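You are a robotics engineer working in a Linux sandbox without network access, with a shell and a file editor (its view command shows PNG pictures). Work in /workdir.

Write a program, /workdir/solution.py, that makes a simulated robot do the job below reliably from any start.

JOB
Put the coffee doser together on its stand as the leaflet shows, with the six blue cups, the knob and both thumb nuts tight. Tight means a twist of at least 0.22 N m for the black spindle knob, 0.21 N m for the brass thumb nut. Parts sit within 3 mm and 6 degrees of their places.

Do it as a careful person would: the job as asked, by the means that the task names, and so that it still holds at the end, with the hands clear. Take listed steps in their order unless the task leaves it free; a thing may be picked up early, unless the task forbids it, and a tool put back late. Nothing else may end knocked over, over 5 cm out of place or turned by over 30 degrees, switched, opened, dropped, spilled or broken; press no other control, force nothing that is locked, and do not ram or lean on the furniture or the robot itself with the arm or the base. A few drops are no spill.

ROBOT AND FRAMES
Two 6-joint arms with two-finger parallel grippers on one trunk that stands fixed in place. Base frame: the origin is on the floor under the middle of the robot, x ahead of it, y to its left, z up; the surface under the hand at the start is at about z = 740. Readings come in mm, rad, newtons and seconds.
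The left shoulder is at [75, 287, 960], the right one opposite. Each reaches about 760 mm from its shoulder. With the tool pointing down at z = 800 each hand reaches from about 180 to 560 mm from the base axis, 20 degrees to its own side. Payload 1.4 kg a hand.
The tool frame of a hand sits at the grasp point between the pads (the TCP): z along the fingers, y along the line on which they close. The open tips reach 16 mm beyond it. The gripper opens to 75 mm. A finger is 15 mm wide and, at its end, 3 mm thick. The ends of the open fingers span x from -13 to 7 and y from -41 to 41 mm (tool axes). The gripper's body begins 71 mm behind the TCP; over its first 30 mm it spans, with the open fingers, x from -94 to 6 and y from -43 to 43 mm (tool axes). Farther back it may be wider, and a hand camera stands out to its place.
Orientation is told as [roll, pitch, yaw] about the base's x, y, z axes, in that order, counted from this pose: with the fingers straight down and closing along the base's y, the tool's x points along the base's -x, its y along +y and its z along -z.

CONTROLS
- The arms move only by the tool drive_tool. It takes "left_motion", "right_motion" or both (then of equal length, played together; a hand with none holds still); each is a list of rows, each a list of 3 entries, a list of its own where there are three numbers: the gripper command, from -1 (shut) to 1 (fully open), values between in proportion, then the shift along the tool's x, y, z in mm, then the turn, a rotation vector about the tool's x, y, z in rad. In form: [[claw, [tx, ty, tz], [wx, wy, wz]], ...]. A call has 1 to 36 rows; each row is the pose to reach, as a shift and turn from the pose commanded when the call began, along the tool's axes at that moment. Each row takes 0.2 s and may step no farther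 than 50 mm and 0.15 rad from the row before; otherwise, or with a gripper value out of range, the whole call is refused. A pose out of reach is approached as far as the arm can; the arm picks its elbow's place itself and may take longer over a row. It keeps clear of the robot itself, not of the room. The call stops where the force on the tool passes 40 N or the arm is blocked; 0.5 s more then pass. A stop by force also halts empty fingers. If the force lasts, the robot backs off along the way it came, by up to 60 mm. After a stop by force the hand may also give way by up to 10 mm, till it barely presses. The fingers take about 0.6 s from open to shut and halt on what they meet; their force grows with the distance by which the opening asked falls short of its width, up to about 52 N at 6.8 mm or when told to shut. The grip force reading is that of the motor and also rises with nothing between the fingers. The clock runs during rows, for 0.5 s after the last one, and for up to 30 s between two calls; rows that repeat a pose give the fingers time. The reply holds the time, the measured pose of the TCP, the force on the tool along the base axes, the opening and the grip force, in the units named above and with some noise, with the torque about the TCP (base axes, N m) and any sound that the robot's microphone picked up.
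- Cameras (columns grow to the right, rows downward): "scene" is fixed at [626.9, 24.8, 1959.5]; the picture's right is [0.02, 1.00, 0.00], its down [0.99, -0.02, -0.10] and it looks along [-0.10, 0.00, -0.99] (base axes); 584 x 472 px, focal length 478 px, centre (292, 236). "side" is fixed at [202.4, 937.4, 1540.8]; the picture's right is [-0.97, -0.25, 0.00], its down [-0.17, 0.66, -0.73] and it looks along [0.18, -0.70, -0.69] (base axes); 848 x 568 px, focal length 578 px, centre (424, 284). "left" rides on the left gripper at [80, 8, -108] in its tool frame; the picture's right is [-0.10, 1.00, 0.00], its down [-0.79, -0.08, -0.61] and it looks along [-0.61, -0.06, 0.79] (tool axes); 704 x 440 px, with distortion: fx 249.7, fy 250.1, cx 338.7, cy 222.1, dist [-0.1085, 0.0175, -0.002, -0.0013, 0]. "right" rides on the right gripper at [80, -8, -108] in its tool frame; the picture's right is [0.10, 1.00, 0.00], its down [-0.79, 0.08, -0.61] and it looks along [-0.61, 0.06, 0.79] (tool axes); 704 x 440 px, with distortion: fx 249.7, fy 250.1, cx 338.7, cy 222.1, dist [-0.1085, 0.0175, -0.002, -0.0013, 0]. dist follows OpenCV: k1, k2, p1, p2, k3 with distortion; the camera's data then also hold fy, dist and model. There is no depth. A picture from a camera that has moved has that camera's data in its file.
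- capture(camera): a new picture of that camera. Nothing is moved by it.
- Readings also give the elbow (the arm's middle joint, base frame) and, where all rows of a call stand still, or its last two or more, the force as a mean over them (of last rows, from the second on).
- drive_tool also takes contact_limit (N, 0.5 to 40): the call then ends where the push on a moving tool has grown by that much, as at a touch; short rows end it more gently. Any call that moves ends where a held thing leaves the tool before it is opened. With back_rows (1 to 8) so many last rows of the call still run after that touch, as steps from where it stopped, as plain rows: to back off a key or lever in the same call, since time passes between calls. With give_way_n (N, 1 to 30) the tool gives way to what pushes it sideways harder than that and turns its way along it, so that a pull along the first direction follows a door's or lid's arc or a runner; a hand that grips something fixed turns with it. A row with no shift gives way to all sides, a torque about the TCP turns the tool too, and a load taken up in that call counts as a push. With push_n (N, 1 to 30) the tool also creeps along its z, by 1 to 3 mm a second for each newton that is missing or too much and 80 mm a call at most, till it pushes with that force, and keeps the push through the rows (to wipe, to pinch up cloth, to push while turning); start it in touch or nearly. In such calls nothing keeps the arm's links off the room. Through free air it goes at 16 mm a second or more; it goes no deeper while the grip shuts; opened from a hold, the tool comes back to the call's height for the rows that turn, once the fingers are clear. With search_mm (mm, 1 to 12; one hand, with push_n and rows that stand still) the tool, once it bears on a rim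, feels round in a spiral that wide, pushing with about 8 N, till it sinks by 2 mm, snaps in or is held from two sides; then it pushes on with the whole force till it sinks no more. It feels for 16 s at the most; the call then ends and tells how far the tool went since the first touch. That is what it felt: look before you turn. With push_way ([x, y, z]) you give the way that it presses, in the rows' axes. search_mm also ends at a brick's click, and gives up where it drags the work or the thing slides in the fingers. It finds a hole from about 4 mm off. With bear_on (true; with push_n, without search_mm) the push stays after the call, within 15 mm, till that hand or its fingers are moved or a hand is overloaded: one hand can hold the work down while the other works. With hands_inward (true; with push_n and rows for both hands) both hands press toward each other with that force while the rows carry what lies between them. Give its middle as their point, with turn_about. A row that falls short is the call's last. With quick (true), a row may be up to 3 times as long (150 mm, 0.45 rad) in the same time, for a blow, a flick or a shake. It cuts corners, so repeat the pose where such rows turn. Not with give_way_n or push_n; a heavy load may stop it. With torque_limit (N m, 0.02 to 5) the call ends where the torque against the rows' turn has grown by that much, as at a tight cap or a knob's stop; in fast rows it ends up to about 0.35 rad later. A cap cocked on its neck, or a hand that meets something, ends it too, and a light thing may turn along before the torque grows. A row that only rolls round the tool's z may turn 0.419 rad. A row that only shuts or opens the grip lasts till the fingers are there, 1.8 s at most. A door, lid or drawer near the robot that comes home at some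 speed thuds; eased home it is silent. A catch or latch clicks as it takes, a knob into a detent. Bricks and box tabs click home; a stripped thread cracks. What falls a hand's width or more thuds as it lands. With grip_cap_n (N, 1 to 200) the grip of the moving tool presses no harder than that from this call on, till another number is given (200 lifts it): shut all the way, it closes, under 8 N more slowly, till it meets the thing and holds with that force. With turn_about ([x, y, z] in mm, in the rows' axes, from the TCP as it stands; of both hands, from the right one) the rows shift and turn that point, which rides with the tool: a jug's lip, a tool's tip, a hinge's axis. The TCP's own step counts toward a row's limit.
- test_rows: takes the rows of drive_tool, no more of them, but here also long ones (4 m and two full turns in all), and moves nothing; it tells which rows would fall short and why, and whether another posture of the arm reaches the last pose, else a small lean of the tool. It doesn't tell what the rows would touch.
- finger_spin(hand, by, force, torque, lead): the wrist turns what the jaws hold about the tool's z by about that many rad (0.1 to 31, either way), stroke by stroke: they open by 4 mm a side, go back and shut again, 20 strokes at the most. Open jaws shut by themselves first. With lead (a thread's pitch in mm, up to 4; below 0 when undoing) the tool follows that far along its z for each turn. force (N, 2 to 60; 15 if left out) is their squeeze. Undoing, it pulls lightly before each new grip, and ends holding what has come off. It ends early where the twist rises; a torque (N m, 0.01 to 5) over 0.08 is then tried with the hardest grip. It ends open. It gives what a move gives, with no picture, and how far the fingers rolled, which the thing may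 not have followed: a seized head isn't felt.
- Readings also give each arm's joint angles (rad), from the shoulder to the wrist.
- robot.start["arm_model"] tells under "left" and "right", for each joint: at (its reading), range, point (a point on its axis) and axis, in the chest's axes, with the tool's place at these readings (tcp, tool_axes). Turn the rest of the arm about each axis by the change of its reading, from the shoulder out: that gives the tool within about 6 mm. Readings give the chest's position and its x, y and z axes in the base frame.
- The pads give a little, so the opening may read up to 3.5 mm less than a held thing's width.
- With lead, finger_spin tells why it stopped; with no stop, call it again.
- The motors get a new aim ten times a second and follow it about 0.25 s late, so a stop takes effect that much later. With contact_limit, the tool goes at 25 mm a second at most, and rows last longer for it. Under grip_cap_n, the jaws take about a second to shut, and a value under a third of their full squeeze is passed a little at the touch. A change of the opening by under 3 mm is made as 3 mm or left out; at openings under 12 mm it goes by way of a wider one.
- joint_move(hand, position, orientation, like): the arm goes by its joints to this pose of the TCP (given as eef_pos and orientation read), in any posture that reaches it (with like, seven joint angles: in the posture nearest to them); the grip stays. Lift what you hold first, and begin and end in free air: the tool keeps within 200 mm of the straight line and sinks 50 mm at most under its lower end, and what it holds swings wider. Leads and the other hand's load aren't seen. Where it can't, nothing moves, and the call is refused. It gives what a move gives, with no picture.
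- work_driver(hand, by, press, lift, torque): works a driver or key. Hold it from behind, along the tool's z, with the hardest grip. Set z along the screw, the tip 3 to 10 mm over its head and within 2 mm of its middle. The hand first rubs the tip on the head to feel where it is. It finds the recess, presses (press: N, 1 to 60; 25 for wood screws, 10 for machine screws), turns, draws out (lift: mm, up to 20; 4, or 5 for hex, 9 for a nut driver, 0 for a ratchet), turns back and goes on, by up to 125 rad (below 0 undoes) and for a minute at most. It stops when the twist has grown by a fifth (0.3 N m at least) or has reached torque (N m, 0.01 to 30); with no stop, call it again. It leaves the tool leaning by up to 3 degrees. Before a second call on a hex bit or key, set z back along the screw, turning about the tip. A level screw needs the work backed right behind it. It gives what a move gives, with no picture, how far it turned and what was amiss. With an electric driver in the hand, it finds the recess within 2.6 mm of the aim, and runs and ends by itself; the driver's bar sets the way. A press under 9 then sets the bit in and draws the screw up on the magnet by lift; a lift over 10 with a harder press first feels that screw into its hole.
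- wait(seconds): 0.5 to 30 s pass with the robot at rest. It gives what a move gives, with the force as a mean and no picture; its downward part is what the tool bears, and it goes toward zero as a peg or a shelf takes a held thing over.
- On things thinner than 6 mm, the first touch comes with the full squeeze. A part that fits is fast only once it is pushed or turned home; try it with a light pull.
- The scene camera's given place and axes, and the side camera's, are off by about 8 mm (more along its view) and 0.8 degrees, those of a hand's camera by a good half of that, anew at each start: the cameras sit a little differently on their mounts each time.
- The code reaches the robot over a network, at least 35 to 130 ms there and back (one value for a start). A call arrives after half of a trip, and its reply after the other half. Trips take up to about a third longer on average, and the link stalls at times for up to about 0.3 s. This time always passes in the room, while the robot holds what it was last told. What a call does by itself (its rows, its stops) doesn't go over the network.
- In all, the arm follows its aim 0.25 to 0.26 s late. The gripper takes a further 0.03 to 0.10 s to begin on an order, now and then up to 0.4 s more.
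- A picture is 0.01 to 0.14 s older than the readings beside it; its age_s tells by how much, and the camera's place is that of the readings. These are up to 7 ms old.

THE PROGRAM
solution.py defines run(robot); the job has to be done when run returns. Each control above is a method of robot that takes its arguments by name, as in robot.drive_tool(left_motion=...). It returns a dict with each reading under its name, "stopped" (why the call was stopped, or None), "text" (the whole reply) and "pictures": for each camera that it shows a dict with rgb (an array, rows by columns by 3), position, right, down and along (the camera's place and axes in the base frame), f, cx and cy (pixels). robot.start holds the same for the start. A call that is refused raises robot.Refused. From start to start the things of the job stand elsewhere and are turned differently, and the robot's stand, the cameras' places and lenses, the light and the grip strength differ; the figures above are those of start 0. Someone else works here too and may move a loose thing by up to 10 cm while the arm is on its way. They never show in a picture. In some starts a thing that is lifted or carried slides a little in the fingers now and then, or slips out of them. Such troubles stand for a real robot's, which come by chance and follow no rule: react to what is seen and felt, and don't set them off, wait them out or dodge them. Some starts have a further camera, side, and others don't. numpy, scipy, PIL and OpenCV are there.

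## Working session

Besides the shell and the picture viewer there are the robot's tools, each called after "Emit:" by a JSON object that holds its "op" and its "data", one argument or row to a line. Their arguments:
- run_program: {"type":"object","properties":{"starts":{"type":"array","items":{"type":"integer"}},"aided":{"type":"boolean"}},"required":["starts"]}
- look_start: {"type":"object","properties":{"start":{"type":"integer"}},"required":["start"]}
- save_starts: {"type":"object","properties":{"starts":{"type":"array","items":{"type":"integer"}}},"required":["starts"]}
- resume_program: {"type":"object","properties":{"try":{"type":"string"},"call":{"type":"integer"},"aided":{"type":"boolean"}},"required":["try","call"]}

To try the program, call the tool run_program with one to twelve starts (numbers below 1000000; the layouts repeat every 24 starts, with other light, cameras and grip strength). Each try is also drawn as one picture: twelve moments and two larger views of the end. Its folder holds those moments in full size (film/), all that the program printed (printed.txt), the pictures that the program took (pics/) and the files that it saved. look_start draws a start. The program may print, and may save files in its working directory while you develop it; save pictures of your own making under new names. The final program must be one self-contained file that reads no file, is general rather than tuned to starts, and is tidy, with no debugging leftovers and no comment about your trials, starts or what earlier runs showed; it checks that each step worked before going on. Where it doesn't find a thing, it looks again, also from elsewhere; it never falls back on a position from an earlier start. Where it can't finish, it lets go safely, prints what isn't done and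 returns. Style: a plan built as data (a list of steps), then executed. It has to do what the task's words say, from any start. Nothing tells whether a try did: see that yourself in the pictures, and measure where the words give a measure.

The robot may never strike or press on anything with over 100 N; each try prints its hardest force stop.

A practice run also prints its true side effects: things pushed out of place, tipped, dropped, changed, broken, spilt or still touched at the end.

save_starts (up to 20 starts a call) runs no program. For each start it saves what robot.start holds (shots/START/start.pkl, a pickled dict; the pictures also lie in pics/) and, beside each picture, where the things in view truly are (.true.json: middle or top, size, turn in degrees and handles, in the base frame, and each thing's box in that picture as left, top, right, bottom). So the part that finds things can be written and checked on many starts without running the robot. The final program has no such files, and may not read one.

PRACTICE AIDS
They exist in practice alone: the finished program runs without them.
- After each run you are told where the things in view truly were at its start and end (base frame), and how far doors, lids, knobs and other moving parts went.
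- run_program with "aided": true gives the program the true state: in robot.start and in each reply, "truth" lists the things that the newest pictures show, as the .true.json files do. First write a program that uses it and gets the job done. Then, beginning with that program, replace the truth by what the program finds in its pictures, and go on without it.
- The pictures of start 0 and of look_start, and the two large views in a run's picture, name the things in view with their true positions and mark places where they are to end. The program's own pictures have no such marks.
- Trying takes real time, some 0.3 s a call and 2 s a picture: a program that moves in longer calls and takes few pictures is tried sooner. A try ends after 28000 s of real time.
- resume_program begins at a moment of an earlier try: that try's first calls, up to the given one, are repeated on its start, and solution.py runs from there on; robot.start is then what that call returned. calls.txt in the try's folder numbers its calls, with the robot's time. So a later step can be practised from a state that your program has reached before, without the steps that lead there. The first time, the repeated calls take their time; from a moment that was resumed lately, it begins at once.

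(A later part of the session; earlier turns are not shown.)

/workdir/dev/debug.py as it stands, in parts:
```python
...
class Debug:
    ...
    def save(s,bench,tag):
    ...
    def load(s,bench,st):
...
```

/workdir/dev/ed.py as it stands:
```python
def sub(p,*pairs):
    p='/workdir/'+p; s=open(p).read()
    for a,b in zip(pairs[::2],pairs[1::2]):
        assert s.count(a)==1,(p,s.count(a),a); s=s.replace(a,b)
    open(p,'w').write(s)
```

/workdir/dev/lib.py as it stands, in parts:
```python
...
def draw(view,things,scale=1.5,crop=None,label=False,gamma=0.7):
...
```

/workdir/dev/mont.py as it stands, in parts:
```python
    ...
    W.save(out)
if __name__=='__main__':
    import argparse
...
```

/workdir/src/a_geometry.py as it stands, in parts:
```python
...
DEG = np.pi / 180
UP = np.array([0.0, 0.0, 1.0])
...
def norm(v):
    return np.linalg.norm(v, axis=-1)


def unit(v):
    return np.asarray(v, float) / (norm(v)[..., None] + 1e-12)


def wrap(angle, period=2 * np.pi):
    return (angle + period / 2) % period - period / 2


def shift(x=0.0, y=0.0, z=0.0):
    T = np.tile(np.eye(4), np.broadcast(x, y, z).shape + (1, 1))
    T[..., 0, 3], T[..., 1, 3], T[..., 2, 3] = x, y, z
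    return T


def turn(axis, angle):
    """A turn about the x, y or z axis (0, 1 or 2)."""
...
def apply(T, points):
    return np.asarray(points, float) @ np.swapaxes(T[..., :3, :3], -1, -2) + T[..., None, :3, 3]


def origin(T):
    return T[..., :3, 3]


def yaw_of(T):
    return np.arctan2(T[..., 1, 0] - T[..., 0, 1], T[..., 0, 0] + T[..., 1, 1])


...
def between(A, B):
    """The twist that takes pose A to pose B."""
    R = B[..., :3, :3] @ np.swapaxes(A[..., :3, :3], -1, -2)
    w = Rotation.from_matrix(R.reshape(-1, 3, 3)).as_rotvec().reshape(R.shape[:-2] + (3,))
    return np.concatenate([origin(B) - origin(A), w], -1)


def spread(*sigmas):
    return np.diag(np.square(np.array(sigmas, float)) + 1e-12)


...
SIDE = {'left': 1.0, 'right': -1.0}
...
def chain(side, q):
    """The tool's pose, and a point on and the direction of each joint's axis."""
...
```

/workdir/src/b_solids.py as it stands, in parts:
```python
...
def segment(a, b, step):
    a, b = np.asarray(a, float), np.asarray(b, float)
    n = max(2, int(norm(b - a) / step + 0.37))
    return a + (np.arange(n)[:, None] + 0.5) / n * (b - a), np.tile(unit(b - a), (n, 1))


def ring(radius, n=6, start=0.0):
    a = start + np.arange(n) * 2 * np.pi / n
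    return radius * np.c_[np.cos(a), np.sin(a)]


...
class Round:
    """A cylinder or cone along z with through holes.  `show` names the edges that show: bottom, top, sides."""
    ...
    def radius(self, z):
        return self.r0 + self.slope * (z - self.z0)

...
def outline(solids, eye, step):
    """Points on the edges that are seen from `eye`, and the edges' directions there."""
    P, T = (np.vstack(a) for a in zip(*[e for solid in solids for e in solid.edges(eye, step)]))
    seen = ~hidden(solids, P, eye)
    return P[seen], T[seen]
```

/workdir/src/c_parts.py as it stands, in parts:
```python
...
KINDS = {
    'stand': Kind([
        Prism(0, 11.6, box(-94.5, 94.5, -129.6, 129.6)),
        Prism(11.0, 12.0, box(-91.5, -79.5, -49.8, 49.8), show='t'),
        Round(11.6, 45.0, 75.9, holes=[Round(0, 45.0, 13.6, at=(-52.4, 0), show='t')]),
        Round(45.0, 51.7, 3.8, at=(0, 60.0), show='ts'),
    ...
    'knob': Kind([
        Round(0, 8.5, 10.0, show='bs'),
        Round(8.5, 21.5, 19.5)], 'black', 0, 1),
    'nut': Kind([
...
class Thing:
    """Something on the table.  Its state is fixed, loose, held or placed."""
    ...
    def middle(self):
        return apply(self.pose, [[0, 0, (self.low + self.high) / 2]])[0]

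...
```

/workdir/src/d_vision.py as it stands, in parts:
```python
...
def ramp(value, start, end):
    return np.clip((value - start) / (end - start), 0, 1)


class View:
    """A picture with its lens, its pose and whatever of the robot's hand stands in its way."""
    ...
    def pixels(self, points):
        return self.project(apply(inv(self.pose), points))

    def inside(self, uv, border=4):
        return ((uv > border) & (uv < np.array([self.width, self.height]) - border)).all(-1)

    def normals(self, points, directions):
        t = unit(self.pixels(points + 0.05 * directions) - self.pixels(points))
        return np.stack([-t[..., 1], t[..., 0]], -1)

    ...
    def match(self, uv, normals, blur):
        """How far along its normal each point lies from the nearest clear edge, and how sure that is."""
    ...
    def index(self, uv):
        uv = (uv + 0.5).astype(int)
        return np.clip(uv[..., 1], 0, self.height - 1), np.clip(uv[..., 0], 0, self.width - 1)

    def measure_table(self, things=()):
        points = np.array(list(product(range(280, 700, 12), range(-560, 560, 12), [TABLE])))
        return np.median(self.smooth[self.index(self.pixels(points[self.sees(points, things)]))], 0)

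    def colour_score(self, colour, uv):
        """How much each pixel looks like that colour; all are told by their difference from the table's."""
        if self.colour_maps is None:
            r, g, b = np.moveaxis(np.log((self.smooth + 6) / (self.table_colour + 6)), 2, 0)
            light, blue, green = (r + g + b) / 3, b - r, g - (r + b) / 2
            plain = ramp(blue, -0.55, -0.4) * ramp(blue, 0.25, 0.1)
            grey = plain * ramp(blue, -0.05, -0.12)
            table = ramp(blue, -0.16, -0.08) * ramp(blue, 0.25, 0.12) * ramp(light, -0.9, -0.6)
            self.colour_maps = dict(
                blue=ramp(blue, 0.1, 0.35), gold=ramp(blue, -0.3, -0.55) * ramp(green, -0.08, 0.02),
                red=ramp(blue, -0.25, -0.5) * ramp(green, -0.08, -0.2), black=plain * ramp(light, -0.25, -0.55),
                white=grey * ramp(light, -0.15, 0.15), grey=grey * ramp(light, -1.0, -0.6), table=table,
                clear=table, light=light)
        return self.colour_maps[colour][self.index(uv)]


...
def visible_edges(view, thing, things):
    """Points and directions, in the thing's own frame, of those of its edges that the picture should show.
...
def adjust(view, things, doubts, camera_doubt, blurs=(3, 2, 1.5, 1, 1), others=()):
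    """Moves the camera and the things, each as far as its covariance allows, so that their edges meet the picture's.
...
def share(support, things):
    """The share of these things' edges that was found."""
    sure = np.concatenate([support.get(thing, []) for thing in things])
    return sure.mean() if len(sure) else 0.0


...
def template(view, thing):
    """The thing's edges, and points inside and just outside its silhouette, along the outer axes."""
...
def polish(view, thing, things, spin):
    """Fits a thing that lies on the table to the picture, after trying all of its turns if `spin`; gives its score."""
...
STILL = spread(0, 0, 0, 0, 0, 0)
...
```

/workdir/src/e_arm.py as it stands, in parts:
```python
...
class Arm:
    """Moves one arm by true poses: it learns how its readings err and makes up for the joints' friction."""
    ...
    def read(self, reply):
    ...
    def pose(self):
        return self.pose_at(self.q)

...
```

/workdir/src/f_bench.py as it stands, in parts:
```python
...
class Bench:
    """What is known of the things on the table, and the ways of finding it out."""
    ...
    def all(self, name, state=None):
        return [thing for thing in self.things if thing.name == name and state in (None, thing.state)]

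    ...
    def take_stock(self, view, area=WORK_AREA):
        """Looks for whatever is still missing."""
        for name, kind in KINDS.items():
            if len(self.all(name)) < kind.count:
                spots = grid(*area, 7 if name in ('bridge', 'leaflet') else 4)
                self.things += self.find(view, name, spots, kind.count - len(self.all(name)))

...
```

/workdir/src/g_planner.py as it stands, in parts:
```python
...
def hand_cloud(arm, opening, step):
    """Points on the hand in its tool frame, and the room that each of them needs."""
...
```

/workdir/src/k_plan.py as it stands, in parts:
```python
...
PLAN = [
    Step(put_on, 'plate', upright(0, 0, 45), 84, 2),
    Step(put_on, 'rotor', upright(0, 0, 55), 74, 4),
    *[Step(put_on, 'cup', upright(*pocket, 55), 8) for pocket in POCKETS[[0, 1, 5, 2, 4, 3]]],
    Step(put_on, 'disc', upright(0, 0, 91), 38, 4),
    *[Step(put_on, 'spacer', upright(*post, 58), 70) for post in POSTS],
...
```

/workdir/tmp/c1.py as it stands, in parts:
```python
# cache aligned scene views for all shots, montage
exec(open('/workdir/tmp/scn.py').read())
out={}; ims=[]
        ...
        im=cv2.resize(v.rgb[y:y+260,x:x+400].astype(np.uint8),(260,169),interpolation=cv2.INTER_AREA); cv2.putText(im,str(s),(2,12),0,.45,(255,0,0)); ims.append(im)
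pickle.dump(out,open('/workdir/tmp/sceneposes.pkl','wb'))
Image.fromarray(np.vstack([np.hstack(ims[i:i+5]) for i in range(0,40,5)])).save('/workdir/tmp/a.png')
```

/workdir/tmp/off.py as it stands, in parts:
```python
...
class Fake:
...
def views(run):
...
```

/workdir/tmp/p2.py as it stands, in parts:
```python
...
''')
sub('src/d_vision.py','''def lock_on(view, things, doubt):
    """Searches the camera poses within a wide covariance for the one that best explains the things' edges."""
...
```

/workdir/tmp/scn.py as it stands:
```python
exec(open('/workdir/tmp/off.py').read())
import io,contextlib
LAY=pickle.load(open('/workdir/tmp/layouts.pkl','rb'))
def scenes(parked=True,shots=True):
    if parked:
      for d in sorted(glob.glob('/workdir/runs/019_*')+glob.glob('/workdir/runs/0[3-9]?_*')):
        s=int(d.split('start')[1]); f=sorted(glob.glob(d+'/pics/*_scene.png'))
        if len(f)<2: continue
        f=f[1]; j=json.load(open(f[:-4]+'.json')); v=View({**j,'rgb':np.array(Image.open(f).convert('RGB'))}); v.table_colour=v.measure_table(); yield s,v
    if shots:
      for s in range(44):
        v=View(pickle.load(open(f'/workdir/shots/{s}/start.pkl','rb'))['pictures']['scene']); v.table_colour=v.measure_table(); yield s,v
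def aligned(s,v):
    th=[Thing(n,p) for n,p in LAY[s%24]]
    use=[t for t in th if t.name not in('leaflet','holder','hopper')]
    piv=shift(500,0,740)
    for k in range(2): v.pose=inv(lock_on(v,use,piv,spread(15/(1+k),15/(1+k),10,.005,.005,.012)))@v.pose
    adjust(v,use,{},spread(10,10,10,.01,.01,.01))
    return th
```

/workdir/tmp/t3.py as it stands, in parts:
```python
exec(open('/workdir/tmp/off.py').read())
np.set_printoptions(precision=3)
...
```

View /workdir/tmp/a.png

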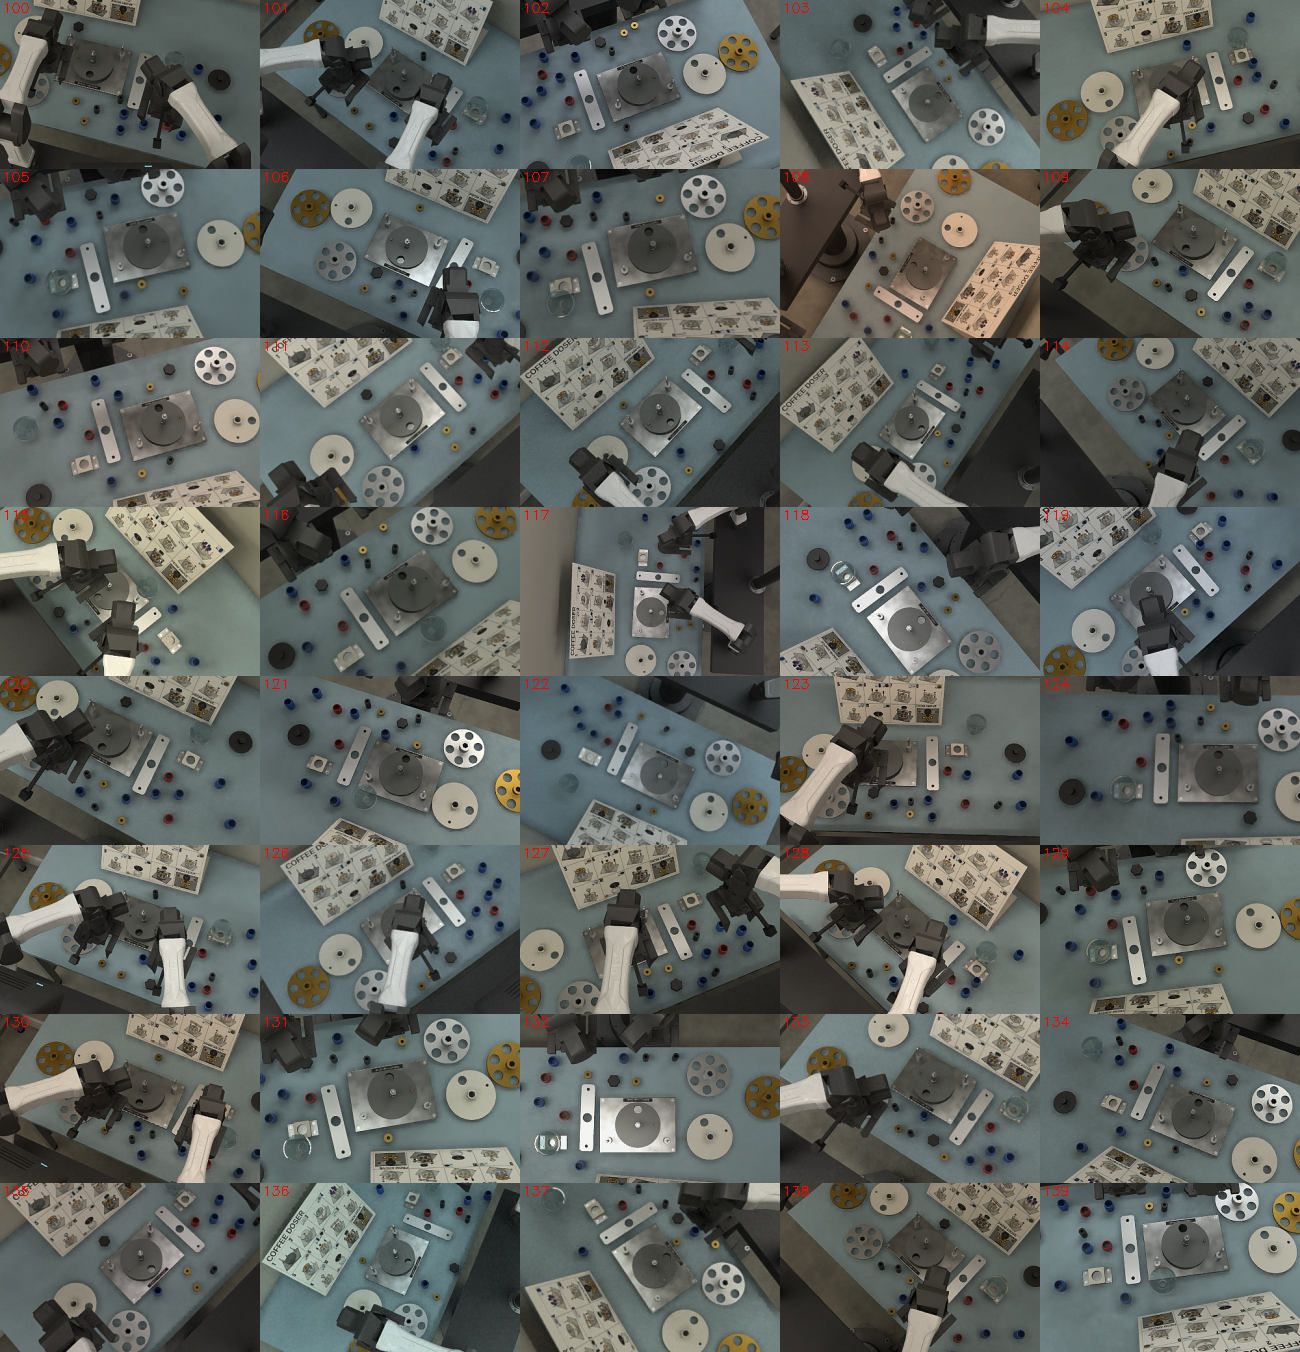

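```bash
cd /workdir; cat > tmp/c2.py <<'EOF'
exec(open('/workdir/tmp/scn.py').read())
POSES=pickle.load(open('/workdir/tmp/sceneposes.pkl','rb'))
def shot(s):
    f=Fake(s); v=View(f.start['pictures']['scene']); v.table_colour=v.measure_table(); v.pose=POSES[s]
    mask=np.zeros((v.height,v.width),np.uint8)
    for h in SIDE:
        a=Arm(f,h); T,P,_=chain(a.side,a.q)
        pts=[(p,22) for p in apply(T,hand_cloud(a,75,8.)[0])]+[(P[k]+(P[k+1]-P[k])*u,65) for k in range(4) for u in np.linspace(0,1,8)]
        for p,r in pts: cv2.circle(mask,tuple(int(x) for x in v.pixels(p[None])[0]),int(r*v.focus[0]/norm(p-origin(v.pose))),1,-1)
    th=[Thing(n,p) for n,p in LAY[s%24]]
    free=[t for t in th if (lambda uv:v.inside(uv).mean()>.7 and mask[v.index(uv)].mean()<0.02)(v.pixels(apply(t.pose,outline(t.solids,UP*1e4,8)[0])))]
    return v,th,free
if __name__=='__main__' and sys.argv[0].endswith('c2.py'):
  R={}
  for s in POSES:
    v,th,free=shot(s)
    for t in free:
        sc=polish(v,t,[o for o in th if o is not t],False)
        e,d,inner,outer=template(v,t); uv=v.pixels(inner); c=v.colour_score(t.kind.colour,uv).mean()
        r,g,b=np.median(np.log((v.smooth[v.index(uv)]+6)/(v.table_colour+6)),0)
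        R.setdefault(t.name,[]).append((sc,s,c,(r+g+b)/3,b-r,g-(r+b)/2,np.median(v.smooth[v.index(uv)]),v.colour_score('table',v.pixels(outer)).mean()))
  for n,r in R.items():
    r.sort(); a=np.array(r); print(n,len(r),'score pct',np.percentile(a[:,0],[0,5,50]),'light',np.percentile(a[:,3],[0,5,95,100]),'blue',np.percentile(a[:,4],[0,5,95,100]),'green',np.percentile(a[:,5],[0,5,95,100]))
    for x in r[:4]: print('      %.2f s%d col %.2f light %.2f blue %.2f green %.2f val %.0f tab %.2f'%x)
EOF
time python3 tmp/c2.py
```

```text
stand 53 score pct [1.57 1.71 1.88] light [-0.36 -0.33  0.07  0.2 ] blue [-0.18 -0.17 -0.13 -0.11] green [-0.04 -0.04 -0.02 -0.01]
      1.57 s133 col 0.93 light -0.29 blue -0.16 green -0.01 val 75 tab 0.69
      1.67 s39 col 0.96 light -0.18 blue -0.15 green -0.02 val 77 tab 0.80
      1.71 s23 col 0.97 light -0.36 blue -0.16 green -0.02 val 71 tab 0.77
      1.71 s103 col 0.98 light -0.10 blue -0.17 green -0.03 val 86 tab 0.76
leaflet 74 score pct [1.11 1.63 1.9 ] light [-0.    0.21  0.45  0.5 ] blue [-0.27 -0.25 -0.18 -0.1 ] green [-0.05 -0.04 -0.02 -0.02]
      1.11 s126 col 0.78 light 0.30 blue -0.23 green -0.02 val 154 tab 0.43
      1.17 s6 col 0.79 light 0.30 blue -0.20 green -0.02 val 186 tab 0.83
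      1.35 s30 col 0.79 light 0.38 blue -0.21 green -0.03 val 176 tab 0.68
      1.61 s19 col 0.34 light 0.23 blue -0.10 green -0.05 val 248 tab 0.78
holder 75 score pct [0.56 1.09 2.14] light [-0.84 -0.29  0.45  0.54] blue [-0.26 -0.24 -0.07  0.01] green [-0.05 -0.04  0.02  0.03]
      0.56 s130 col 0.37 light -0.84 blue -0.24 green 0.01 val 41 tab 0.36
      0.86 s106 col 0.77 light -0.68 blue -0.26 green 0.01 val 51 tab 0.30
      0.89 s129 col 1.00 light -0.39 blue -0.26 green -0.00 val 67 tab 0.23
      0.98 s33 col 1.00 light -0.48 blue -0.26 green -0.01 val 58 tab 0.26
red cup 115 score pct [1.96 2.33 2.58] light [-1.11 -1.01 -0.61 -0.53] blue [-1.1  -0.92 -0.5  -0.39] green [-0.48 -0.42 -0.23 -0.17]
      1.96 s20 col 0.58 light -0.76 blue -0.39 green -0.17 val 41 tab 0.58
      2.17 s109 col 0.55 light -0.58 blue -0.49 green -0.21 val 47 tab 0.93
      2.27 s38 col 0.59 light -0.59 blue -0.47 green -0.23 val 46 tab 0.96
      2.31 s36 col 0.70 light -0.71 blue -0.53 green -0.24 val 39 tab 1.00
nut 121 score pct [2.15 2.26 2.5 ] light [-0.92 -0.63  0.05  0.28] blue [-0.83 -0.79 -0.65 -0.56] green [0.09 0.1  0.15 0.17]
      2.15 s136 col 0.77 light -0.43 blue -0.68 green 0.12 val 75 tab 1.00
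      2.15 s103 col 0.78 light -0.26 blue -0.64 green 0.10 val 77 tab 1.00
      2.15 s25 col 0.95 light -0.31 blue -0.75 green 0.12 val 71 tab 0.59
      2.17 s137 col 0.91 light -0.26 blue -0.74 green 0.13 val 80 tab 0.85
plate 60 score pct [1.68 2.46 2.57] light [0.26 0.3  0.46 0.56] blue [-0.25 -0.25 -0.21 -0.05] green [-0.07 -0.03 -0.01 -0.01]
      1.68 s19 col 0.13 light 0.26 blue -0.05 green -0.07 val 254 tab 0.91
      2.40 s10 col 0.91 light 0.41 blue -0.22 green -0.02 val 167 tab 0.88
      2.45 s43 col 0.91 light 0.39 blue -0.21 green -0.03 val 164 tab 0.86
      2.46 s2 col 0.91 light 0.31 blue -0.24 green -0.02 val 161 tab 0.97
rotor 40 score pct [2.13 2.14 2.58] light [-0.11 -0.07  0.55  0.72] blue [-0.17 -0.17 -0.11 -0.1 ] green [-0.06 -0.05 -0.03 -0.02]
      2.13 s10 col 0.98 light 0.03 blue -0.16 green -0.02 val 109 tab 1.00
      2.14 s2 col 0.92 light -0.06 blue -0.17 green -0.04 val 111 tab 0.91
      2.14 s16 col 0.95 light -0.11 blue -0.17 green -0.03 val 83 tab 1.00
      2.25 s138 col 0.94 light -0.04 blue -0.17 green -0.03 val 85 tab 1.00
cup 389 score pct [1.82 2.14 2.55] light [-1.19 -0.91 -0.57 -0.47] blue [0.17 0.37 0.75 0.93] green [-0.13 -0.11 -0.03  0.01]
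      1.82 s8 col 0.70 light -0.67 blue 0.30 green -0.07 val 50 tab 0.82
      1.82 s43 col 0.54 light -0.61 blue 0.37 green -0.05 val 56 tab 1.00
      1.83 s18 col 0.63 light -0.58 blue 0.26 green -0.01 val 64 tab 0.62
      1.86 s32 col 0.74 light -0.67 blue 0.34 green -0.11 val 47 tab 0.73
disc 58 score pct [2.26 2.35 2.51] light [-0.79 -0.68 -0.09  0.17] blue [-1.23 -1.2  -1.01 -0.98] green [0.17 0.18 0.26 0.28]
      2.26 s36 col 0.96 light -0.25 blue -1.08 green 0.19 val 85 tab 0.80
      2.32 s38 col 1.00 light -0.38 blue -1.06 green 0.20 val 74 tab 0.69
      2.32 s126 col 0.91 light -0.53 blue -1.06 green 0.19 val 76 tab 0.89
      2.35 s108 col 0.96 light -0.32 blue -1.05 green 0.21 val 88 tab 0.74
spacer 143 score pct [2.31 2.38 2.59] light [-1.29 -1.15 -0.75 -0.55] blue [-0.14 -0.12  0.01  0.04] green [-0.07 -0.04  0.01  0.04]
      2.31 s103 col 0.89 light -1.01 blue -0.08 green 0.00 val 31 tab 1.00
      2.32 s28 col 0.96 light -0.88 blue -0.12 green -0.03 val 41 tab 0.96
      2.34 s111 col 0.94 light -0.93 blue -0.10 green -0.02 val 42 tab 1.00
      2.34 s136 col 0.89 light -1.02 blue 0.02 green 0.01 val 35 tab 1.00
bridge 66 score pct [1.93 2.45 2.74] light [0.2  0.25 0.58 0.65] blue [-0.18 -0.16 -0.12 -0.05] green [-0.07 -0.05 -0.03 -0.03]
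      1.93 s19 col 0.05 light 0.26 blue -0.05 green -0.07 val 254 tab 0.80
      2.34 s136 col 0.90 light 0.39 blue -0.14 green -0.04 val 157 tab 0.88
      2.40 s42 col 0.97 light 0.48 blue -0.18 green -0.04 val 144 tab 0.67
      2.44 s15 col 0.89 light 0.40 blue -0.13 green -0.04 val 136 tab 0.85
hopper 76 score pct [0.93 1.13 1.84] light [-0.36 -0.27 -0.08 -0.  ] blue [-0.1  -0.07  0.06  0.07] green [-0.    0.01  0.04  0.04]
      0.93 s125 col 0.90 light -0.15 blue 0.02 green 0.03 val 99 tab 0.82
      1.04 s33 col 0.87 light -0.18 blue -0.03 green 0.01 val 80 tab 0.84
      1.07 s36 col 0.88 light -0.14 blue -0.04 green 0.01 val 82 tab 0.98
      1.11 s133 col 0.84 light -0.10 blue -0.02 green 0.03 val 91 tab 0.90
lid 75 score pct [2.1  2.23 2.39] light [-1.16 -1.1  -0.6  -0.48] blue [-0.19 -0.18 -0.14 -0.11] green [-0.05 -0.05 -0.02 -0.01]
      2.10 s132 col 0.80 light -0.48 blue -0.16 green -0.04 val 67 tab 1.00
      2.20 s124 col 1.00 light -0.88 blue -0.18 green -0.04 val 33 tab 1.00
      2.21 s36 col 1.00 light -0.71 blue -0.16 green -0.04 val 44 tab 1.00
      2.23 s4 col 0.96 light -0.56 blue -0.16 green -0.04 val 61 tab 1.00
knob 60 score pct [2.26 2.36 2.68] light [-1.15 -1.07 -0.59 -0.53] blue [-0.19 -0.19 -0.13 -0.12] green [-0.06 -0.05 -0.03 -0.02]
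      2.26 s41 col 0.90 light -0.59 blue -0.15 green -0.04 val 66 tab 1.00
      2.31 s136 col 1.00 light -0.95 blue -0.12 green -0.03 val 39 tab 0.94
      2.33 s115 col 1.00 light -1.15 blue -0.14 green -0.04 val 35 tab 0.58
      2.37 s112 col 0.99 light -0.74 blue -0.17 green -0.03 val 43 tab 0.97
real	0m38.535s
user	0m38.124s
sys	0m0.300s
```

```bash
cd /workdir; cat > tmp/k1.py <<'EOF'
exec(open('/workdir/tmp/off.py').read())
ims=[]; keep=[]
for run in ('023_start0','023_start1'):
  for v,th in views(run):
    k=[t for t in th if t.name=='knob'][0]; d=norm(k.middle()-origin(v.pose))
    if d<190 and len(visible_edges(v,k,th)[0])>0.75*len(visible_edges(v,k,None)[0]):
        uv=v.pixels(k.middle()[None])[0].astype(int); r=int(32*250/d)
        if uv[0]<r or uv[1]<r or uv[0]+r>v.width or uv[1]+r>v.height: continue
        im=cv2.resize((255*(v.rgb[uv[1]-r:uv[1]+r,uv[0]-r:uv[0]+r]/255)**.55).astype(np.uint8),(216,216),interpolation=cv2.INTER_CUBIC); cv2.putText(im,'%s %d %s'%(run[-1],v.n,k.state),(2,12),0,.45,(255,0,0)); ims.append(im)
print(len(ims)); ims=ims[::max(1,len(ims)//24)][:24]
while len(ims)%6: ims.append(0*ims[0])
Image.fromarray(np.vstack([np.hstack(ims[i:i+6]) for i in range(0,len(ims),6)])).save('/workdir/tmp/a.png')
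EOF
python3 tmp/k1.py
```

```text
65
```

View /workdir/tmp/a.png

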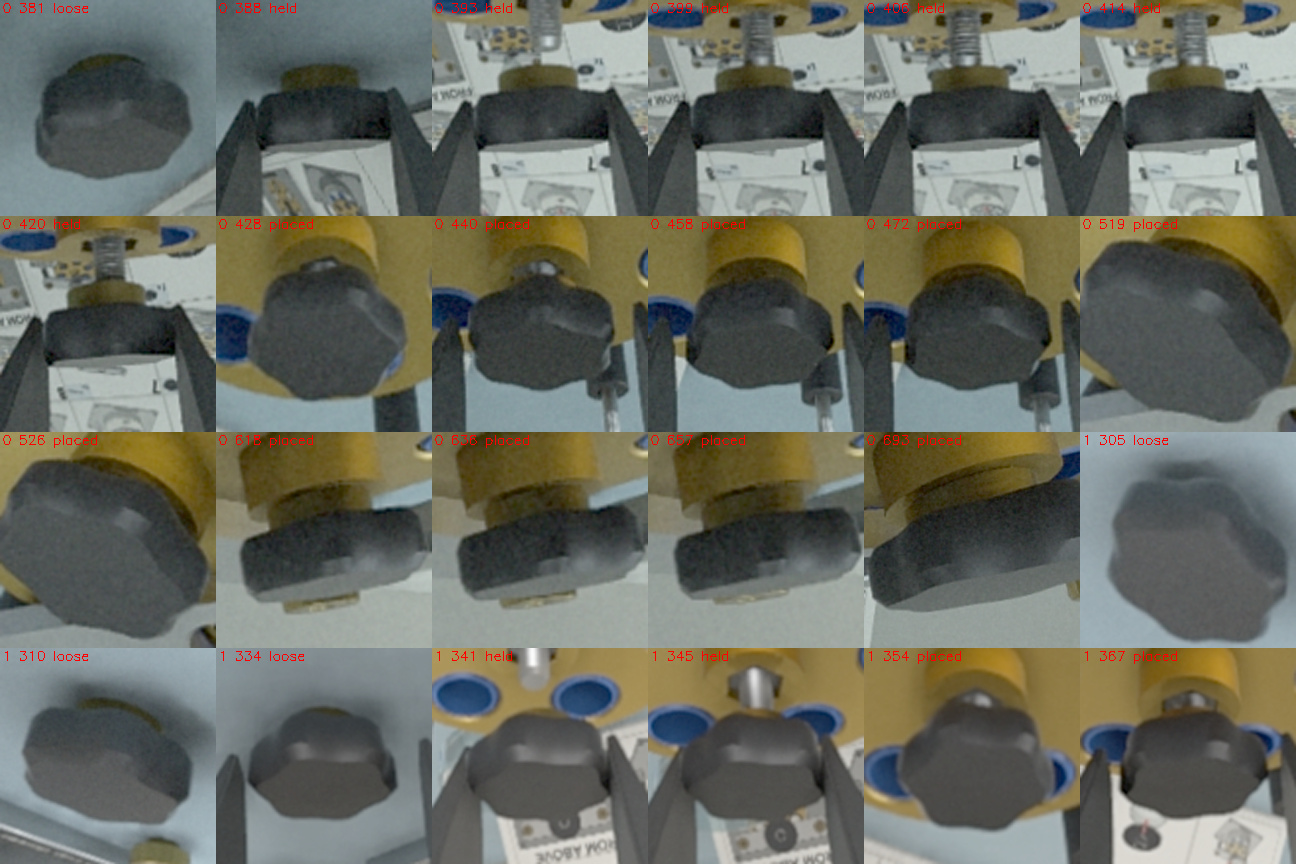

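```bash
cd /workdir; cat > tmp/k2.py <<'EOF'
exec(open('/workdir/tmp/off.py').read())
from scipy.optimize import minimize
def solids(p,phase=0):
    z0,z1,rho,d,rc,rh=p
    return [Round(0,z0,rh,show='bs'),Round(z0,z1,rc,show='bt'),*[Round(z0,z1,rho,at=a) for a in ring(d,6,phase)]]
data=[]
for run,n0 in (('023_start0',470),('023_start1',397)):
  c=0
  for v,th in views(run):
    k=[t for t in th if t.name=='knob'][0]; d=norm(k.middle()-origin(v.pose))
    if d<200 and len(visible_edges(v,k,th)[0])>0.75*len(visible_edges(v,k,None)[0]) and (v.n>n0 or k.state=='loose'):
        c+=1
        if k.state=='placed' and c%3: continue
        if k.state=='placed': k.pose=[t for t in th if t.name=='stand'][0].pose@shift(z=115)
        v.gx,v.gy=v.gx,v.gy; v.smooth=None; data.append([v,[t for t in th if t is not k and norm(t.middle()-k.middle())<120],k,0])
print(len(data))
p=np.array([8.5,21.3,8,12.3,18,10.])
def score(v,th,k,p,ph,blur=1.):
    k.solids=solids(p,ph); P,T=visible_edges(v,k,th); W=apply(k.pose,P); o,s=v.match(v.pixels(W),v.normals(W,T@k.pose[:3,:3].T),blur)
    return (s*np.exp(-o*o/(2*blur*blur))).mean()
for it in range(3):
    for D in data:
        v,th,k,_=D; phs=np.arange(0,60,4)*DEG; D[3]=phs[np.argmax([score(v,th,k,p,a,1.5) for a in phs])]
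        if k.state=='loose': k.solids=solids(p,D[3]); adjust(v,[k],{k:spread(3,3,.3,0,0,0)},STILL,(2,1.5,1,1),th)
    f=lambda p:-np.mean([score(v,th,k,p,ph) for v,th,k,ph in data])
    r=minimize(f,p,method='Nelder-Mead',options=dict(maxfev=90,initial_simplex=np.vstack([p,p+np.diag([.6,.6,1.5,-1.2,.6,.5])]))); p=r.x; print(p,r.fun,flush=True)
ims=[]
for v,th,k,ph in data[:24]:
    k.solids=solids(p,ph); d=norm(k.middle()-origin(v.pose)); uv=v.pixels(k.middle()[None])[0].astype(int); r=int(32*250/d); sc=216/(2*r)
    im=draw(v,[k],sc,(max(uv[0]-r,0),max(uv[1]-r,0),uv[0]+r,uv[1]+r),gamma=.55); ims.append(cv2.resize(im,(216,216)))
while len(ims)%6: ims.append(0*ims[0])
Image.fromarray(np.vstack([np.hstack(ims[i:i+6]) for i in range(0,len(ims),6)])).save('/workdir/tmp/a.png')
EOF
time python3 tmp/k2.py
```

```text
22
[ 7.63 21.94  4.35 15.03 18.19 11.42] -0.28713751201662924
[ 7.7  21.9   3.95 15.5  18.26 11.34] -0.30591694372018874
[ 7.73 21.92  3.75 15.81 18.33 11.43] -0.31369817410664436
real	0m48.708s
user	0m47.894s
sys	0m0.756s
```

View /workdir/tmp/a.png

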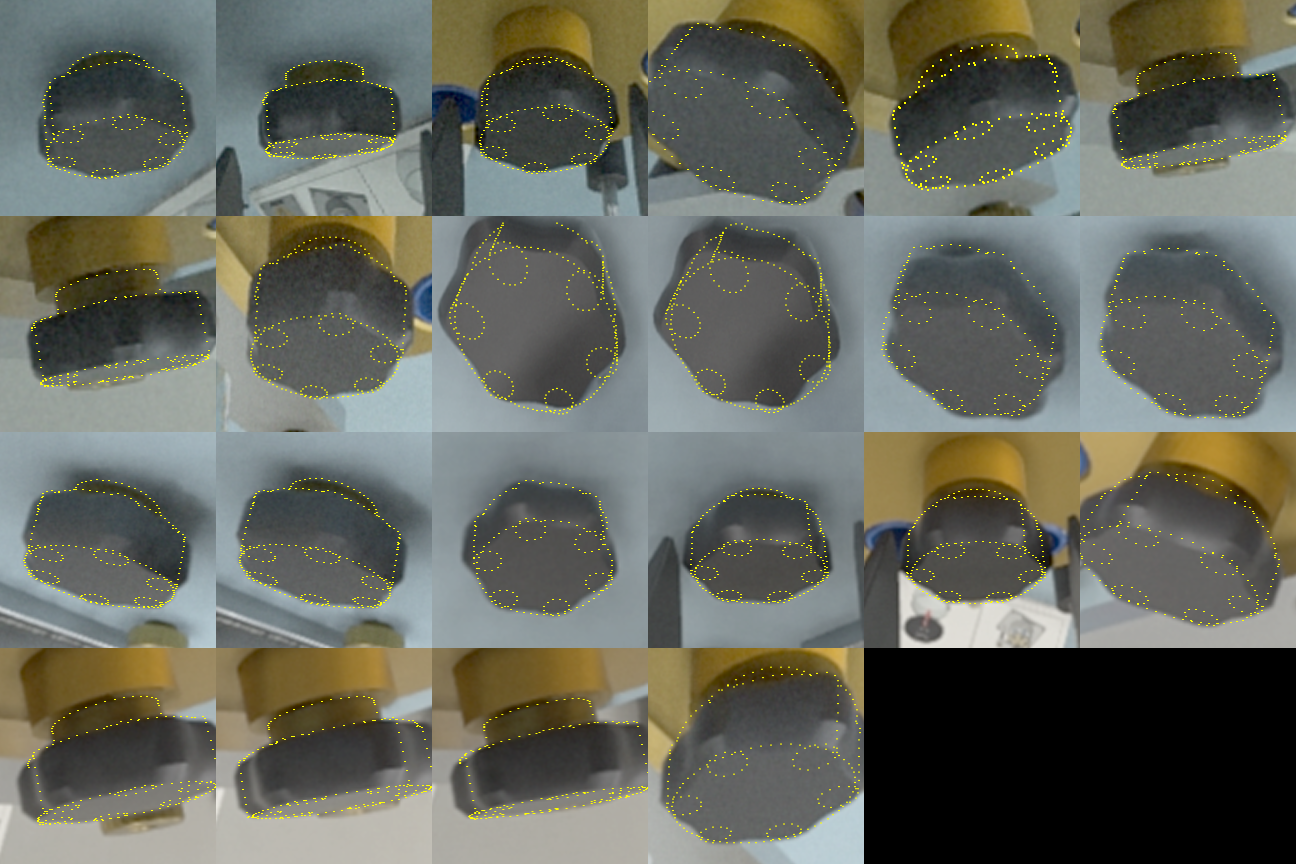

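```bash
cd /workdir; cat > tmp/k3.py <<'EOF'
exec(open('/workdir/tmp/off.py').read())
data=[]
for run,n0 in (('023_start0',470),('023_start1',397)):
  for v,th in views(run):
    k=[t for t in th if t.name=='knob'][0]; d=norm(k.middle()-origin(v.pose)); S=[t for t in th if t.name=='stand'][0].pose
    if d<175 and len(visible_edges(v,k,th)[0])>0.7*len(visible_edges(v,k,None)[0]):
        if k.state=='placed' and v.n>n0: k.pose=S@shift(z=115)
        elif k.state=='placed': k.pose=S@shift(z=between(S,k.pose)[2])
        elif k.state=='held' and run[-1]=='0' and v.n in(393,399,414): k.pose=shift(3.9,-2.3,0)@k.pose
        else: continue
        v.smooth=v.rgb=None; data.append([v,[t for t in th if t is not k and norm(t.middle()-k.middle())<120],k,k.pose])
data=data[:12]+data[12::3]
class Lobed(Round):
    phase=0.0
    def edges(self,eye,step):
        a=np.arange(0,2*np.pi,step/20); out=[]
        def rim(a,z): return np.c_[(self.radius(z)+A*(1+np.cos(6*(a-self.phase))))[:,None]*np.c_[np.cos(a),np.sin(a)],0*a+z]
        for key,z in (('b',self.z0),('t',self.z1)):
            P=rim(a,z); T=unit(rim(a+1e-3,z)-P); facing=np.cross(T,eye-P)[:,2]<0
            keep=facing|((eye[2]>z)==(key=='t'))
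            if key in self.show: out.append((P[keep],T[keep]))
        if 's' in self.show:
            P=rim(np.arange(0,2*np.pi,.02),self.z0); ang=np.cross(-eye*[1,1,0],unit((P-eye)*[1,1,0]))[:,2]
            out+=[segment(P[i],P[i]+UP*(self.z1-self.z0),step) for i in (ang.argmin(),ang.argmax())]
        return out
def test(name,mk,phases=[0]):
    E=[]
    for v,th,k,T in data:
        best=None
        for ph in phases:
            Lobed.phase=ph; k.solids=mk; k.pose=T
            for _ in range(2): s=share(adjust(v,[k],{k:spread(2,2,2,.01,.01,0)},STILL,(2,1.5,1,1),th)[0],[k])
            if best is None or s>best[0]: best=s,k.pose
        w=unit((origin(T)-origin(v.pose))*[1,1,0]); d=between(T,best[1])[:3]; E.append([d@w,d@np.cross(UP,w),d[2],best[0]])
    E=np.array(E); print(name,'mean',E.mean(0),'std',E.std(0),'depth',E[:,0].round(1))
print([(d[0].n,d[2].state[0]) for d in data])
test('old',KINDS['knob'].solids)
for rt,rm,s in ((18.7,20.4,'s'),(18.7,20.4,''),(19.2,20.0,'s'),(19.2,20.0,'')):
    test('round %g %g %s'%(rt,rm,s),[Round(0,7.7,11.4,show='bs'),Round(7.7,9.5,rt,rm,show='b'),Round(9.5,20,rm,show=s),Round(20,21.9,rm,rt,show='t')])
for A,rt,rm in ((1.2,17.3,18.8),(1.4,17.2,18.5),(1.4,16.7,18.2)):
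    test('lobed %g %g %g'%(A,rt,rm),[Round(0,7.7,11.4,show='bs'),Lobed(7.7,21.9,rt,show='bt'),Lobed(9.5,20,rm,show='s')],np.arange(0,60,10)*DEG)
EOF
time python3 tmp/k3.py
```

```text
[(393, 'h'), (399, 'h'), (414, 'h'), (426, 'p'), (430, 'p'), (440, 'p'), (449, 'p'), (458, 'p'), (469, 'p'), (472, 'p'), (491, 'p'), (519, 'p'), (521, 'p'), (707, 'p'), (354, 'p'), (376, 'p'), (399, 'p'), (539, 'p'), (562, 'p'), (589, 'p'), (625, 'p')]
old mean [-1.81  0.05  0.26  0.51] std [2.48 0.56 0.84 0.08] depth [-6.2 -5.1 -4.4 -2.2  0.2 -1.8  0.8  1.2 -2.4 -0.8  0.5 -2.7 -2.4  1.6 -1.3  0.5  0.7  0.8 -5.  -6.3 -3.7]
round 18.7 20.4 s mean [-0.41  0.07  0.18  0.56] std [0.76 0.31 0.52 0.11] depth [-0.8  0.2  1.  -0.1 -1.2 -0.6 -0.1  0.1 -0.4 -2.6  0.5 -0.9 -0.7 -1.3 -0.7  0.3 -0.4 -0.1  0.  -1.2  0.1]
round 18.7 20.4  mean [0.03 0.   0.02 0.57] std [0.94 0.49 0.53 0.11] depth [-0.8  0.2  1.  -0.3 -0.2  0.   0.5 -0.1 -0.3 -1.8 -0.2 -1.3 -0.7 -1.7  0.   0.6  0.7  1.9  1.2  1.4  0.5]
round 19.2 20 s mean [ 0.93 -0.08 -0.59  0.56] std [1.07 0.39 0.63 0.1 ] depth [-0.3  0.6  1.5  1.1  1.5 -0.4  2.6  2.2 -0.7  0.   1.2 -1.1 -0.1  0.7  0.8  1.2  2.5  2.3  2.   1.8  0.3]
round 19.2 20  mean [ 1.45  0.07 -0.83  0.58] std [1.3  0.48 0.74 0.11] depth [-0.3  0.6  1.5  1.4  2.   0.5  3.4  2.1  0.1 -0.2  0.7 -0.5  0.2  0.6  2.7  1.6  4.1  3.4  2.5  2.5  1.5]
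lobed 1.2 17.3 18.8 mean [-0.57  0.18  0.18  0.63] std [0.67 0.43 0.49 0.1 ] depth [-1.6 -0.7  0.3 -0.8 -0.9 -0.6 -0.4 -0.4 -0.7  0.1 -0.1 -1.1 -0.4  0.5  0.7 -1.1  0.1 -1.1 -0.4 -1.2 -1.9]
lobed 1.4 17.2 18.5 mean [-0.18  0.14 -0.04  0.62] std [0.64 0.42 0.41 0.1 ] depth [-1.6 -0.8  0.2 -0.4 -0.7  0.2 -0.1  0.1  0.   0.4  0.3 -0.6  0.1  0.5  1.2 -0.1  0.3 -0.6 -0.1 -0.5 -1.5]
lobed 1.4 16.7 18.2 mean [-1.73  0.15  0.84  0.61] std [0.67 0.43 0.72 0.1 ] depth [-1.7 -1.  -0.  -1.7 -2.3 -1.7 -2.  -1.9 -1.6 -1.1 -1.7 -2.5 -1.7 -1.2 -1.  -1.7 -1.3 -2.8 -1.7 -2.6 -3. ]
real	0m19.622s
user	0m19.109s
sys	0m0.671s
```

```bash
cd /workdir; cat > tmp/ed1.py <<'EOF'
exec(open('/workdir/dev/ed.py').read())
sub('src/c_parts.py',
"""        Round(0, 8.5, 10.0, show='bs'),
        Round(8.5, 21.5, 19.5)], 'black', 0, 1),""",
"""        Round(0, 7.7, 11.4, show='bs'),
        Round(7.7, 9.5, 18.7, 20.3, show='b'),
        Round(9.5, 20.0, 20.3, show='s'),
        Round(20.0, 21.9, 20.3, 18.7, show='t')], 'black', 0, 1),""")
sub('src/d_vision.py',
"""            grey = plain * ramp(blue, -0.05, -0.12)
            table = ramp(blue, -0.16, -0.08) * ramp(blue, 0.25, 0.12) * ramp(light, -0.9, -0.6)
            self.colour_maps = dict(
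                blue=ramp(blue, 0.1, 0.35),""",
"""            glare = ramp(self.smooth.min(2), 205, 235) * ramp(light, 0.08, 0.16)
            grey = np.maximum(plain * ramp(blue, -0.05, -0.12), glare)
            table = ramp(blue, -0.16, -0.08) * ramp(blue, 0.25, 0.12) * ramp(light, -0.9, -0.6) * (1 - glare)
            self.colour_maps = dict(
                blue=ramp(blue, 0.1, 0.3),""")
EOF
python3 tmp/ed1.py; cat > tmp/k4.py <<'EOF'
exec(open('/workdir/tmp/off.py').read())
PL={}
for st in PLAN: PL.setdefault(st.part,[]).append(st.place)
PL['nut']=PL['nut'][1::2]; PL['knob']=PL['knob'][1:]; PL['hopper']=[shift(52,0,101)]
R={}
for run in sys.argv[1:]:
  for v,th in views(run):
    S=[t for t in th if t.name=='stand'][0].pose
    for k in th:
      if k.state!='placed' or norm(k.middle()-origin(v.pose))>200: continue
      if len(visible_edges(v,k,th)[0])<0.6*len(visible_edges(v,k,None)[0]): continue
      T=min([S@p for p in PL[k.name]],key=lambda T:norm(origin(T)-origin(k.pose)))
      if norm(origin(T)-origin(k.pose))>2.5: continue
      if k.kind.period: T=T@turn(2,yaw_of(k.pose)-yaw_of(T))
      keep=k.pose; k.pose=T
      for _ in range(2): s=share(adjust(v,[k],{k:spread(2,2,2,.01,.01,0.01)},STILL,(2,1.5,1,1),[t for t in th if t is not k])[0],[k])
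      w=unit((origin(T)-origin(v.pose))*[1,1,0]); d=between(T,k.pose)[:3]; R.setdefault(k.name,[]).append([d@w,d@np.cross(UP,w),d[2],s]); k.pose=keep
for n,E in R.items(): E=np.array(E); print(n,len(E),'median',np.median(E,0),'std',E.std(0))
EOF
time python3 tmp/k4.py 023_start0 023_start1
```

```text
plate 2 median [-0.39 -0.01  0.41  0.74] std [0.25 0.36 0.12 0.03]
rotor 22 median [-0.04  0.03  0.18  0.64] std [0.25 0.24 0.28 0.03]
cup 40 median [ 0.21 -0.07 -0.55  0.67] std [0.69 0.31 0.38 0.04]
disc 42 median [0.35 0.15 0.45 0.71] std [0.36 0.19 0.24 0.05]
spacer 22 median [0.03 0.27 0.11 0.75] std [1.05 0.17 0.63 0.05]
knob 35 median [-0.12  0.03  0.12  0.51] std [1.09 0.36 0.82 0.08]
bridge 14 median [ 0.31 -1.1  -0.31  0.76] std [0.45 0.47 0.36 0.04]
nut 18 median [ 0.28 -0.02 -0.17  0.7 ] std [0.98 0.09 0.76 0.04]
hopper 6 median [-0.15 -0.25 -0.36  0.64] std [0.22 0.24 0.12 0.04]
lid 2 median [-0.17 -0.04 -0.11  0.71] std [0.19 0.16 0.21 0.02]
real	0m23.989s
user	0m23.734s
sys	0m0.404s
```

```bash
cd /workdir; cat > tmp/c3.py <<'EOF'
exec(open('/workdir/tmp/c2.py').read())
for s in eval(sys.argv[1]):
    v,th,free=shot(s); b=Bench(Fake(s)); b.things=[Thing('platform',np.eye(4))]; t0=time.time()
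    if 'stand' not in [t.name for t in free]: b.things+=[t for t in th if t.name=='stand']
    with contextlib.redirect_stdout(io.StringIO()) as o: b.take_stock(v)
    d=lambda a,c:norm(origin(a.pose)[:2]-origin(c.pose)[:2])
    miss=[t.name for t in free if not any(d(t,f)<(30 if t.name=='leaflet' else 8) and abs(wrap(yaw_of(t.pose)-yaw_of(f.pose),t.kind.period or 1e-9))<.15 for f in b.all(t.name))]
    false=[(f.name,origin(f.pose)[:2].round().tolist()) for f in b.things[1:] if not any(t.name==f.name and d(t,f)<30 for t in th)]
    hop=[l for l in o.getvalue().split('\n') if 'hopper' in l][0][14:]
    if miss or false: print(s,'L%d'%(s%24),'%.0fs'%(time.time()-t0),'miss',miss,'false',false,hop if 'hopper' in str(miss+false) else '',flush=True)
print('done')
EOF
export OMP_NUM_THREADS=1 OPENBLAS_NUM_THREADS=1; (python3 tmp/c3.py "range(44)" > tmp/c3a.txt 2>&1 &) ; (python3 tmp/c3.py "range(100,140)" > tmp/c3b.txt 2>&1 &); sleep 420; cat tmp/c3a.txt tmp/c3b.txt
```

```text
3 L3 12s miss [] false [('knob', [199.0, 319.0])] 
4 L4 16s miss ['holder'] false [] 
5 L5 21s miss ['holder'] false [] 
10 L10 16s miss [] false [('hopper', [367.0, -63.0])]  [(1.32, [366.8, -63.4, 740.0]), (1.32, [461.6, -337.6, 740.0])]
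12 L12 21s miss ['holder'] false [] 
13 L13 23s miss ['holder'] false [] 
14 L14 20s miss [] false [('knob', [360.0, -159.0])] 
18 L18 22s miss ['holder', 'cup'] false [] 
20 L20 13s miss [] false [('spacer', [364.0, 313.0])] 
21 L21 15s miss ['hopper'] false [('hopper', [400.0, -206.0])]  [(2.03, [400.0, -205.6, 740.0]), (1.8, [622.2, -210.2, 740.0])]
22 L22 15s miss ['holder'] false [] 
101 L5 12s miss ['holder', 'hopper'] false [('hopper', [643.0, -487.0])]  [(1.75, [642.5, -487.3, 740.0]), (1.53, [575.8, -284.0, 746.0])]
103 L7 16s miss [] false [('spacer', [326.0, 369.0])] 
104 L8 11s miss [] false [('red cup', [436.0, -195.0])] 
106 L10 21s miss ['holder'] false [('holder', [577.0, -286.0])] 
108 L12 21s miss ['holder'] false [] 
109 L13 22s miss ['holder'] false [] 
112 L16 19s miss ['knob'] false [('red cup', [437.0, -245.0]), ('knob', [291.0, -557.0])] 
114 L18 16s miss ['holder'] false [('red cup', [407.0, -259.0])] 
115 L19 15s miss ['hopper'] false [('hopper', [177.0, -108.0])]  [(1.81, [177.1, -107.7, 740.0]), (1.63, [526.8, 18.6, 740.0])]
116 L20 20s miss [] false [('red cup', [358.0, -209.0]), ('nut', [274.0, 165.0])] 
117 L21 14s miss [] false [('knob', [436.0, -92.0]), ('spacer', [301.0, 416.0])] 
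118 L22 20s miss ['holder'] false [] 
119 L23 13s miss [] false [('knob', [479.0, -70.0])] 
122 L2 18s miss [] false [('red cup', [487.0, -145.0]), ('red cup', [358.0, -209.0])] 
```

```bash
cd /workdir; sleep 100; cat tmp/c3a.txt | tail -n +12; cat tmp/c3b.txt | tail -n +15; cat > tmp/c4.py <<'EOF'
exec(open('/workdir/tmp/c2.py').read())
ims=[]
for s,pts in eval(sys.argv[1]):
    v,th,free=shot(s)
    for p in pts+[origin([t for t in th if t.name=='hopper'][0].pose)[:2]]:
        uv=v.pixels(np.array([[*p,780.]]))[0]; im=cv2.getRectSubPix(v.rgb,(72,72),tuple(map(float,uv))); im=cv2.resize((255*(im/255)**.7).astype(np.uint8),(216,216),interpolation=cv2.INTER_CUBIC); cv2.putText(im,'%d %d,%d'%(s,*p),(2,12),0,.45,(255,0,0)); ims.append(im)
while len(ims)%6: ims.append(0*ims[0])
Image.fromarray(np.vstack([np.hstack(ims[i:i+6]) for i in range(0,len(ims),6)])).save('/workdir/tmp/a.png')
print([(s,*origin(p)[:3].round().astype(int).tolist()) for s in range(24) for n,p in LAY[s] if n=='hopper'])
EOF
python3 tmp/c4.py "[(10,[(367,-63)]),(21,[(400,-206)]),(101,[(642,-487)]),(115,[(177,-108)]),(112,[(291,-557)]),(125,[]),(33,[])]"
```

```text
25 L1 22s miss [] false [('spacer', [348.0, 286.0])] 
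26 L2 20s miss [] false [('red cup', [359.0, -209.0]), ('red cup', [486.0, -145.0])] 
28 L4 21s miss ['holder'] false [] 
29 L5 16s miss ['holder'] false [] 
124 L4 22s miss ['holder'] false [] 
125 L5 16s miss ['holder', 'hopper'] false []  [(1.17, [476.8, -266.7, 740.0]), (1.14, [577.0, -284.1, 746.0])]
127 L7 14s miss ['hopper'] false [('red cup', [309.0, -159.0])]  [(1.28, [633.1, -225.6, 740.0]), (1.21, [397.0, -61.1, 740.0])]
129 L9 21s miss ['holder'] false [] 
130 L10 16s miss ['holder'] false [('knob', [265.0, 181.0])] 
[(0, 660, -123, 740), (1, 640, 24, 740), (2, 703, -199, 740), (3, 615, -204, 740), (4, 578, -85, 746), (5, 578, -285, 746), (6, 670, -280, 740), (7, 635, -226, 740), (8, 580, -226, 740), (9, 528, -185, 746), (10, 458, -334, 740), (11, 580, -244, 740), (12, 628, -285, 746), (13, 628, -285, 746), (14, 425, -283, 740), (15, 583, -282, 740), (16, 466, -372, 740), (17, 629, -327, 740), (18, 628, -235, 746), (19, 528, 18, 740), (20, 664, 74, 740), (21, 620, -209, 740), (22, 628, -135, 746), (23, 673, -32, 740)]
```

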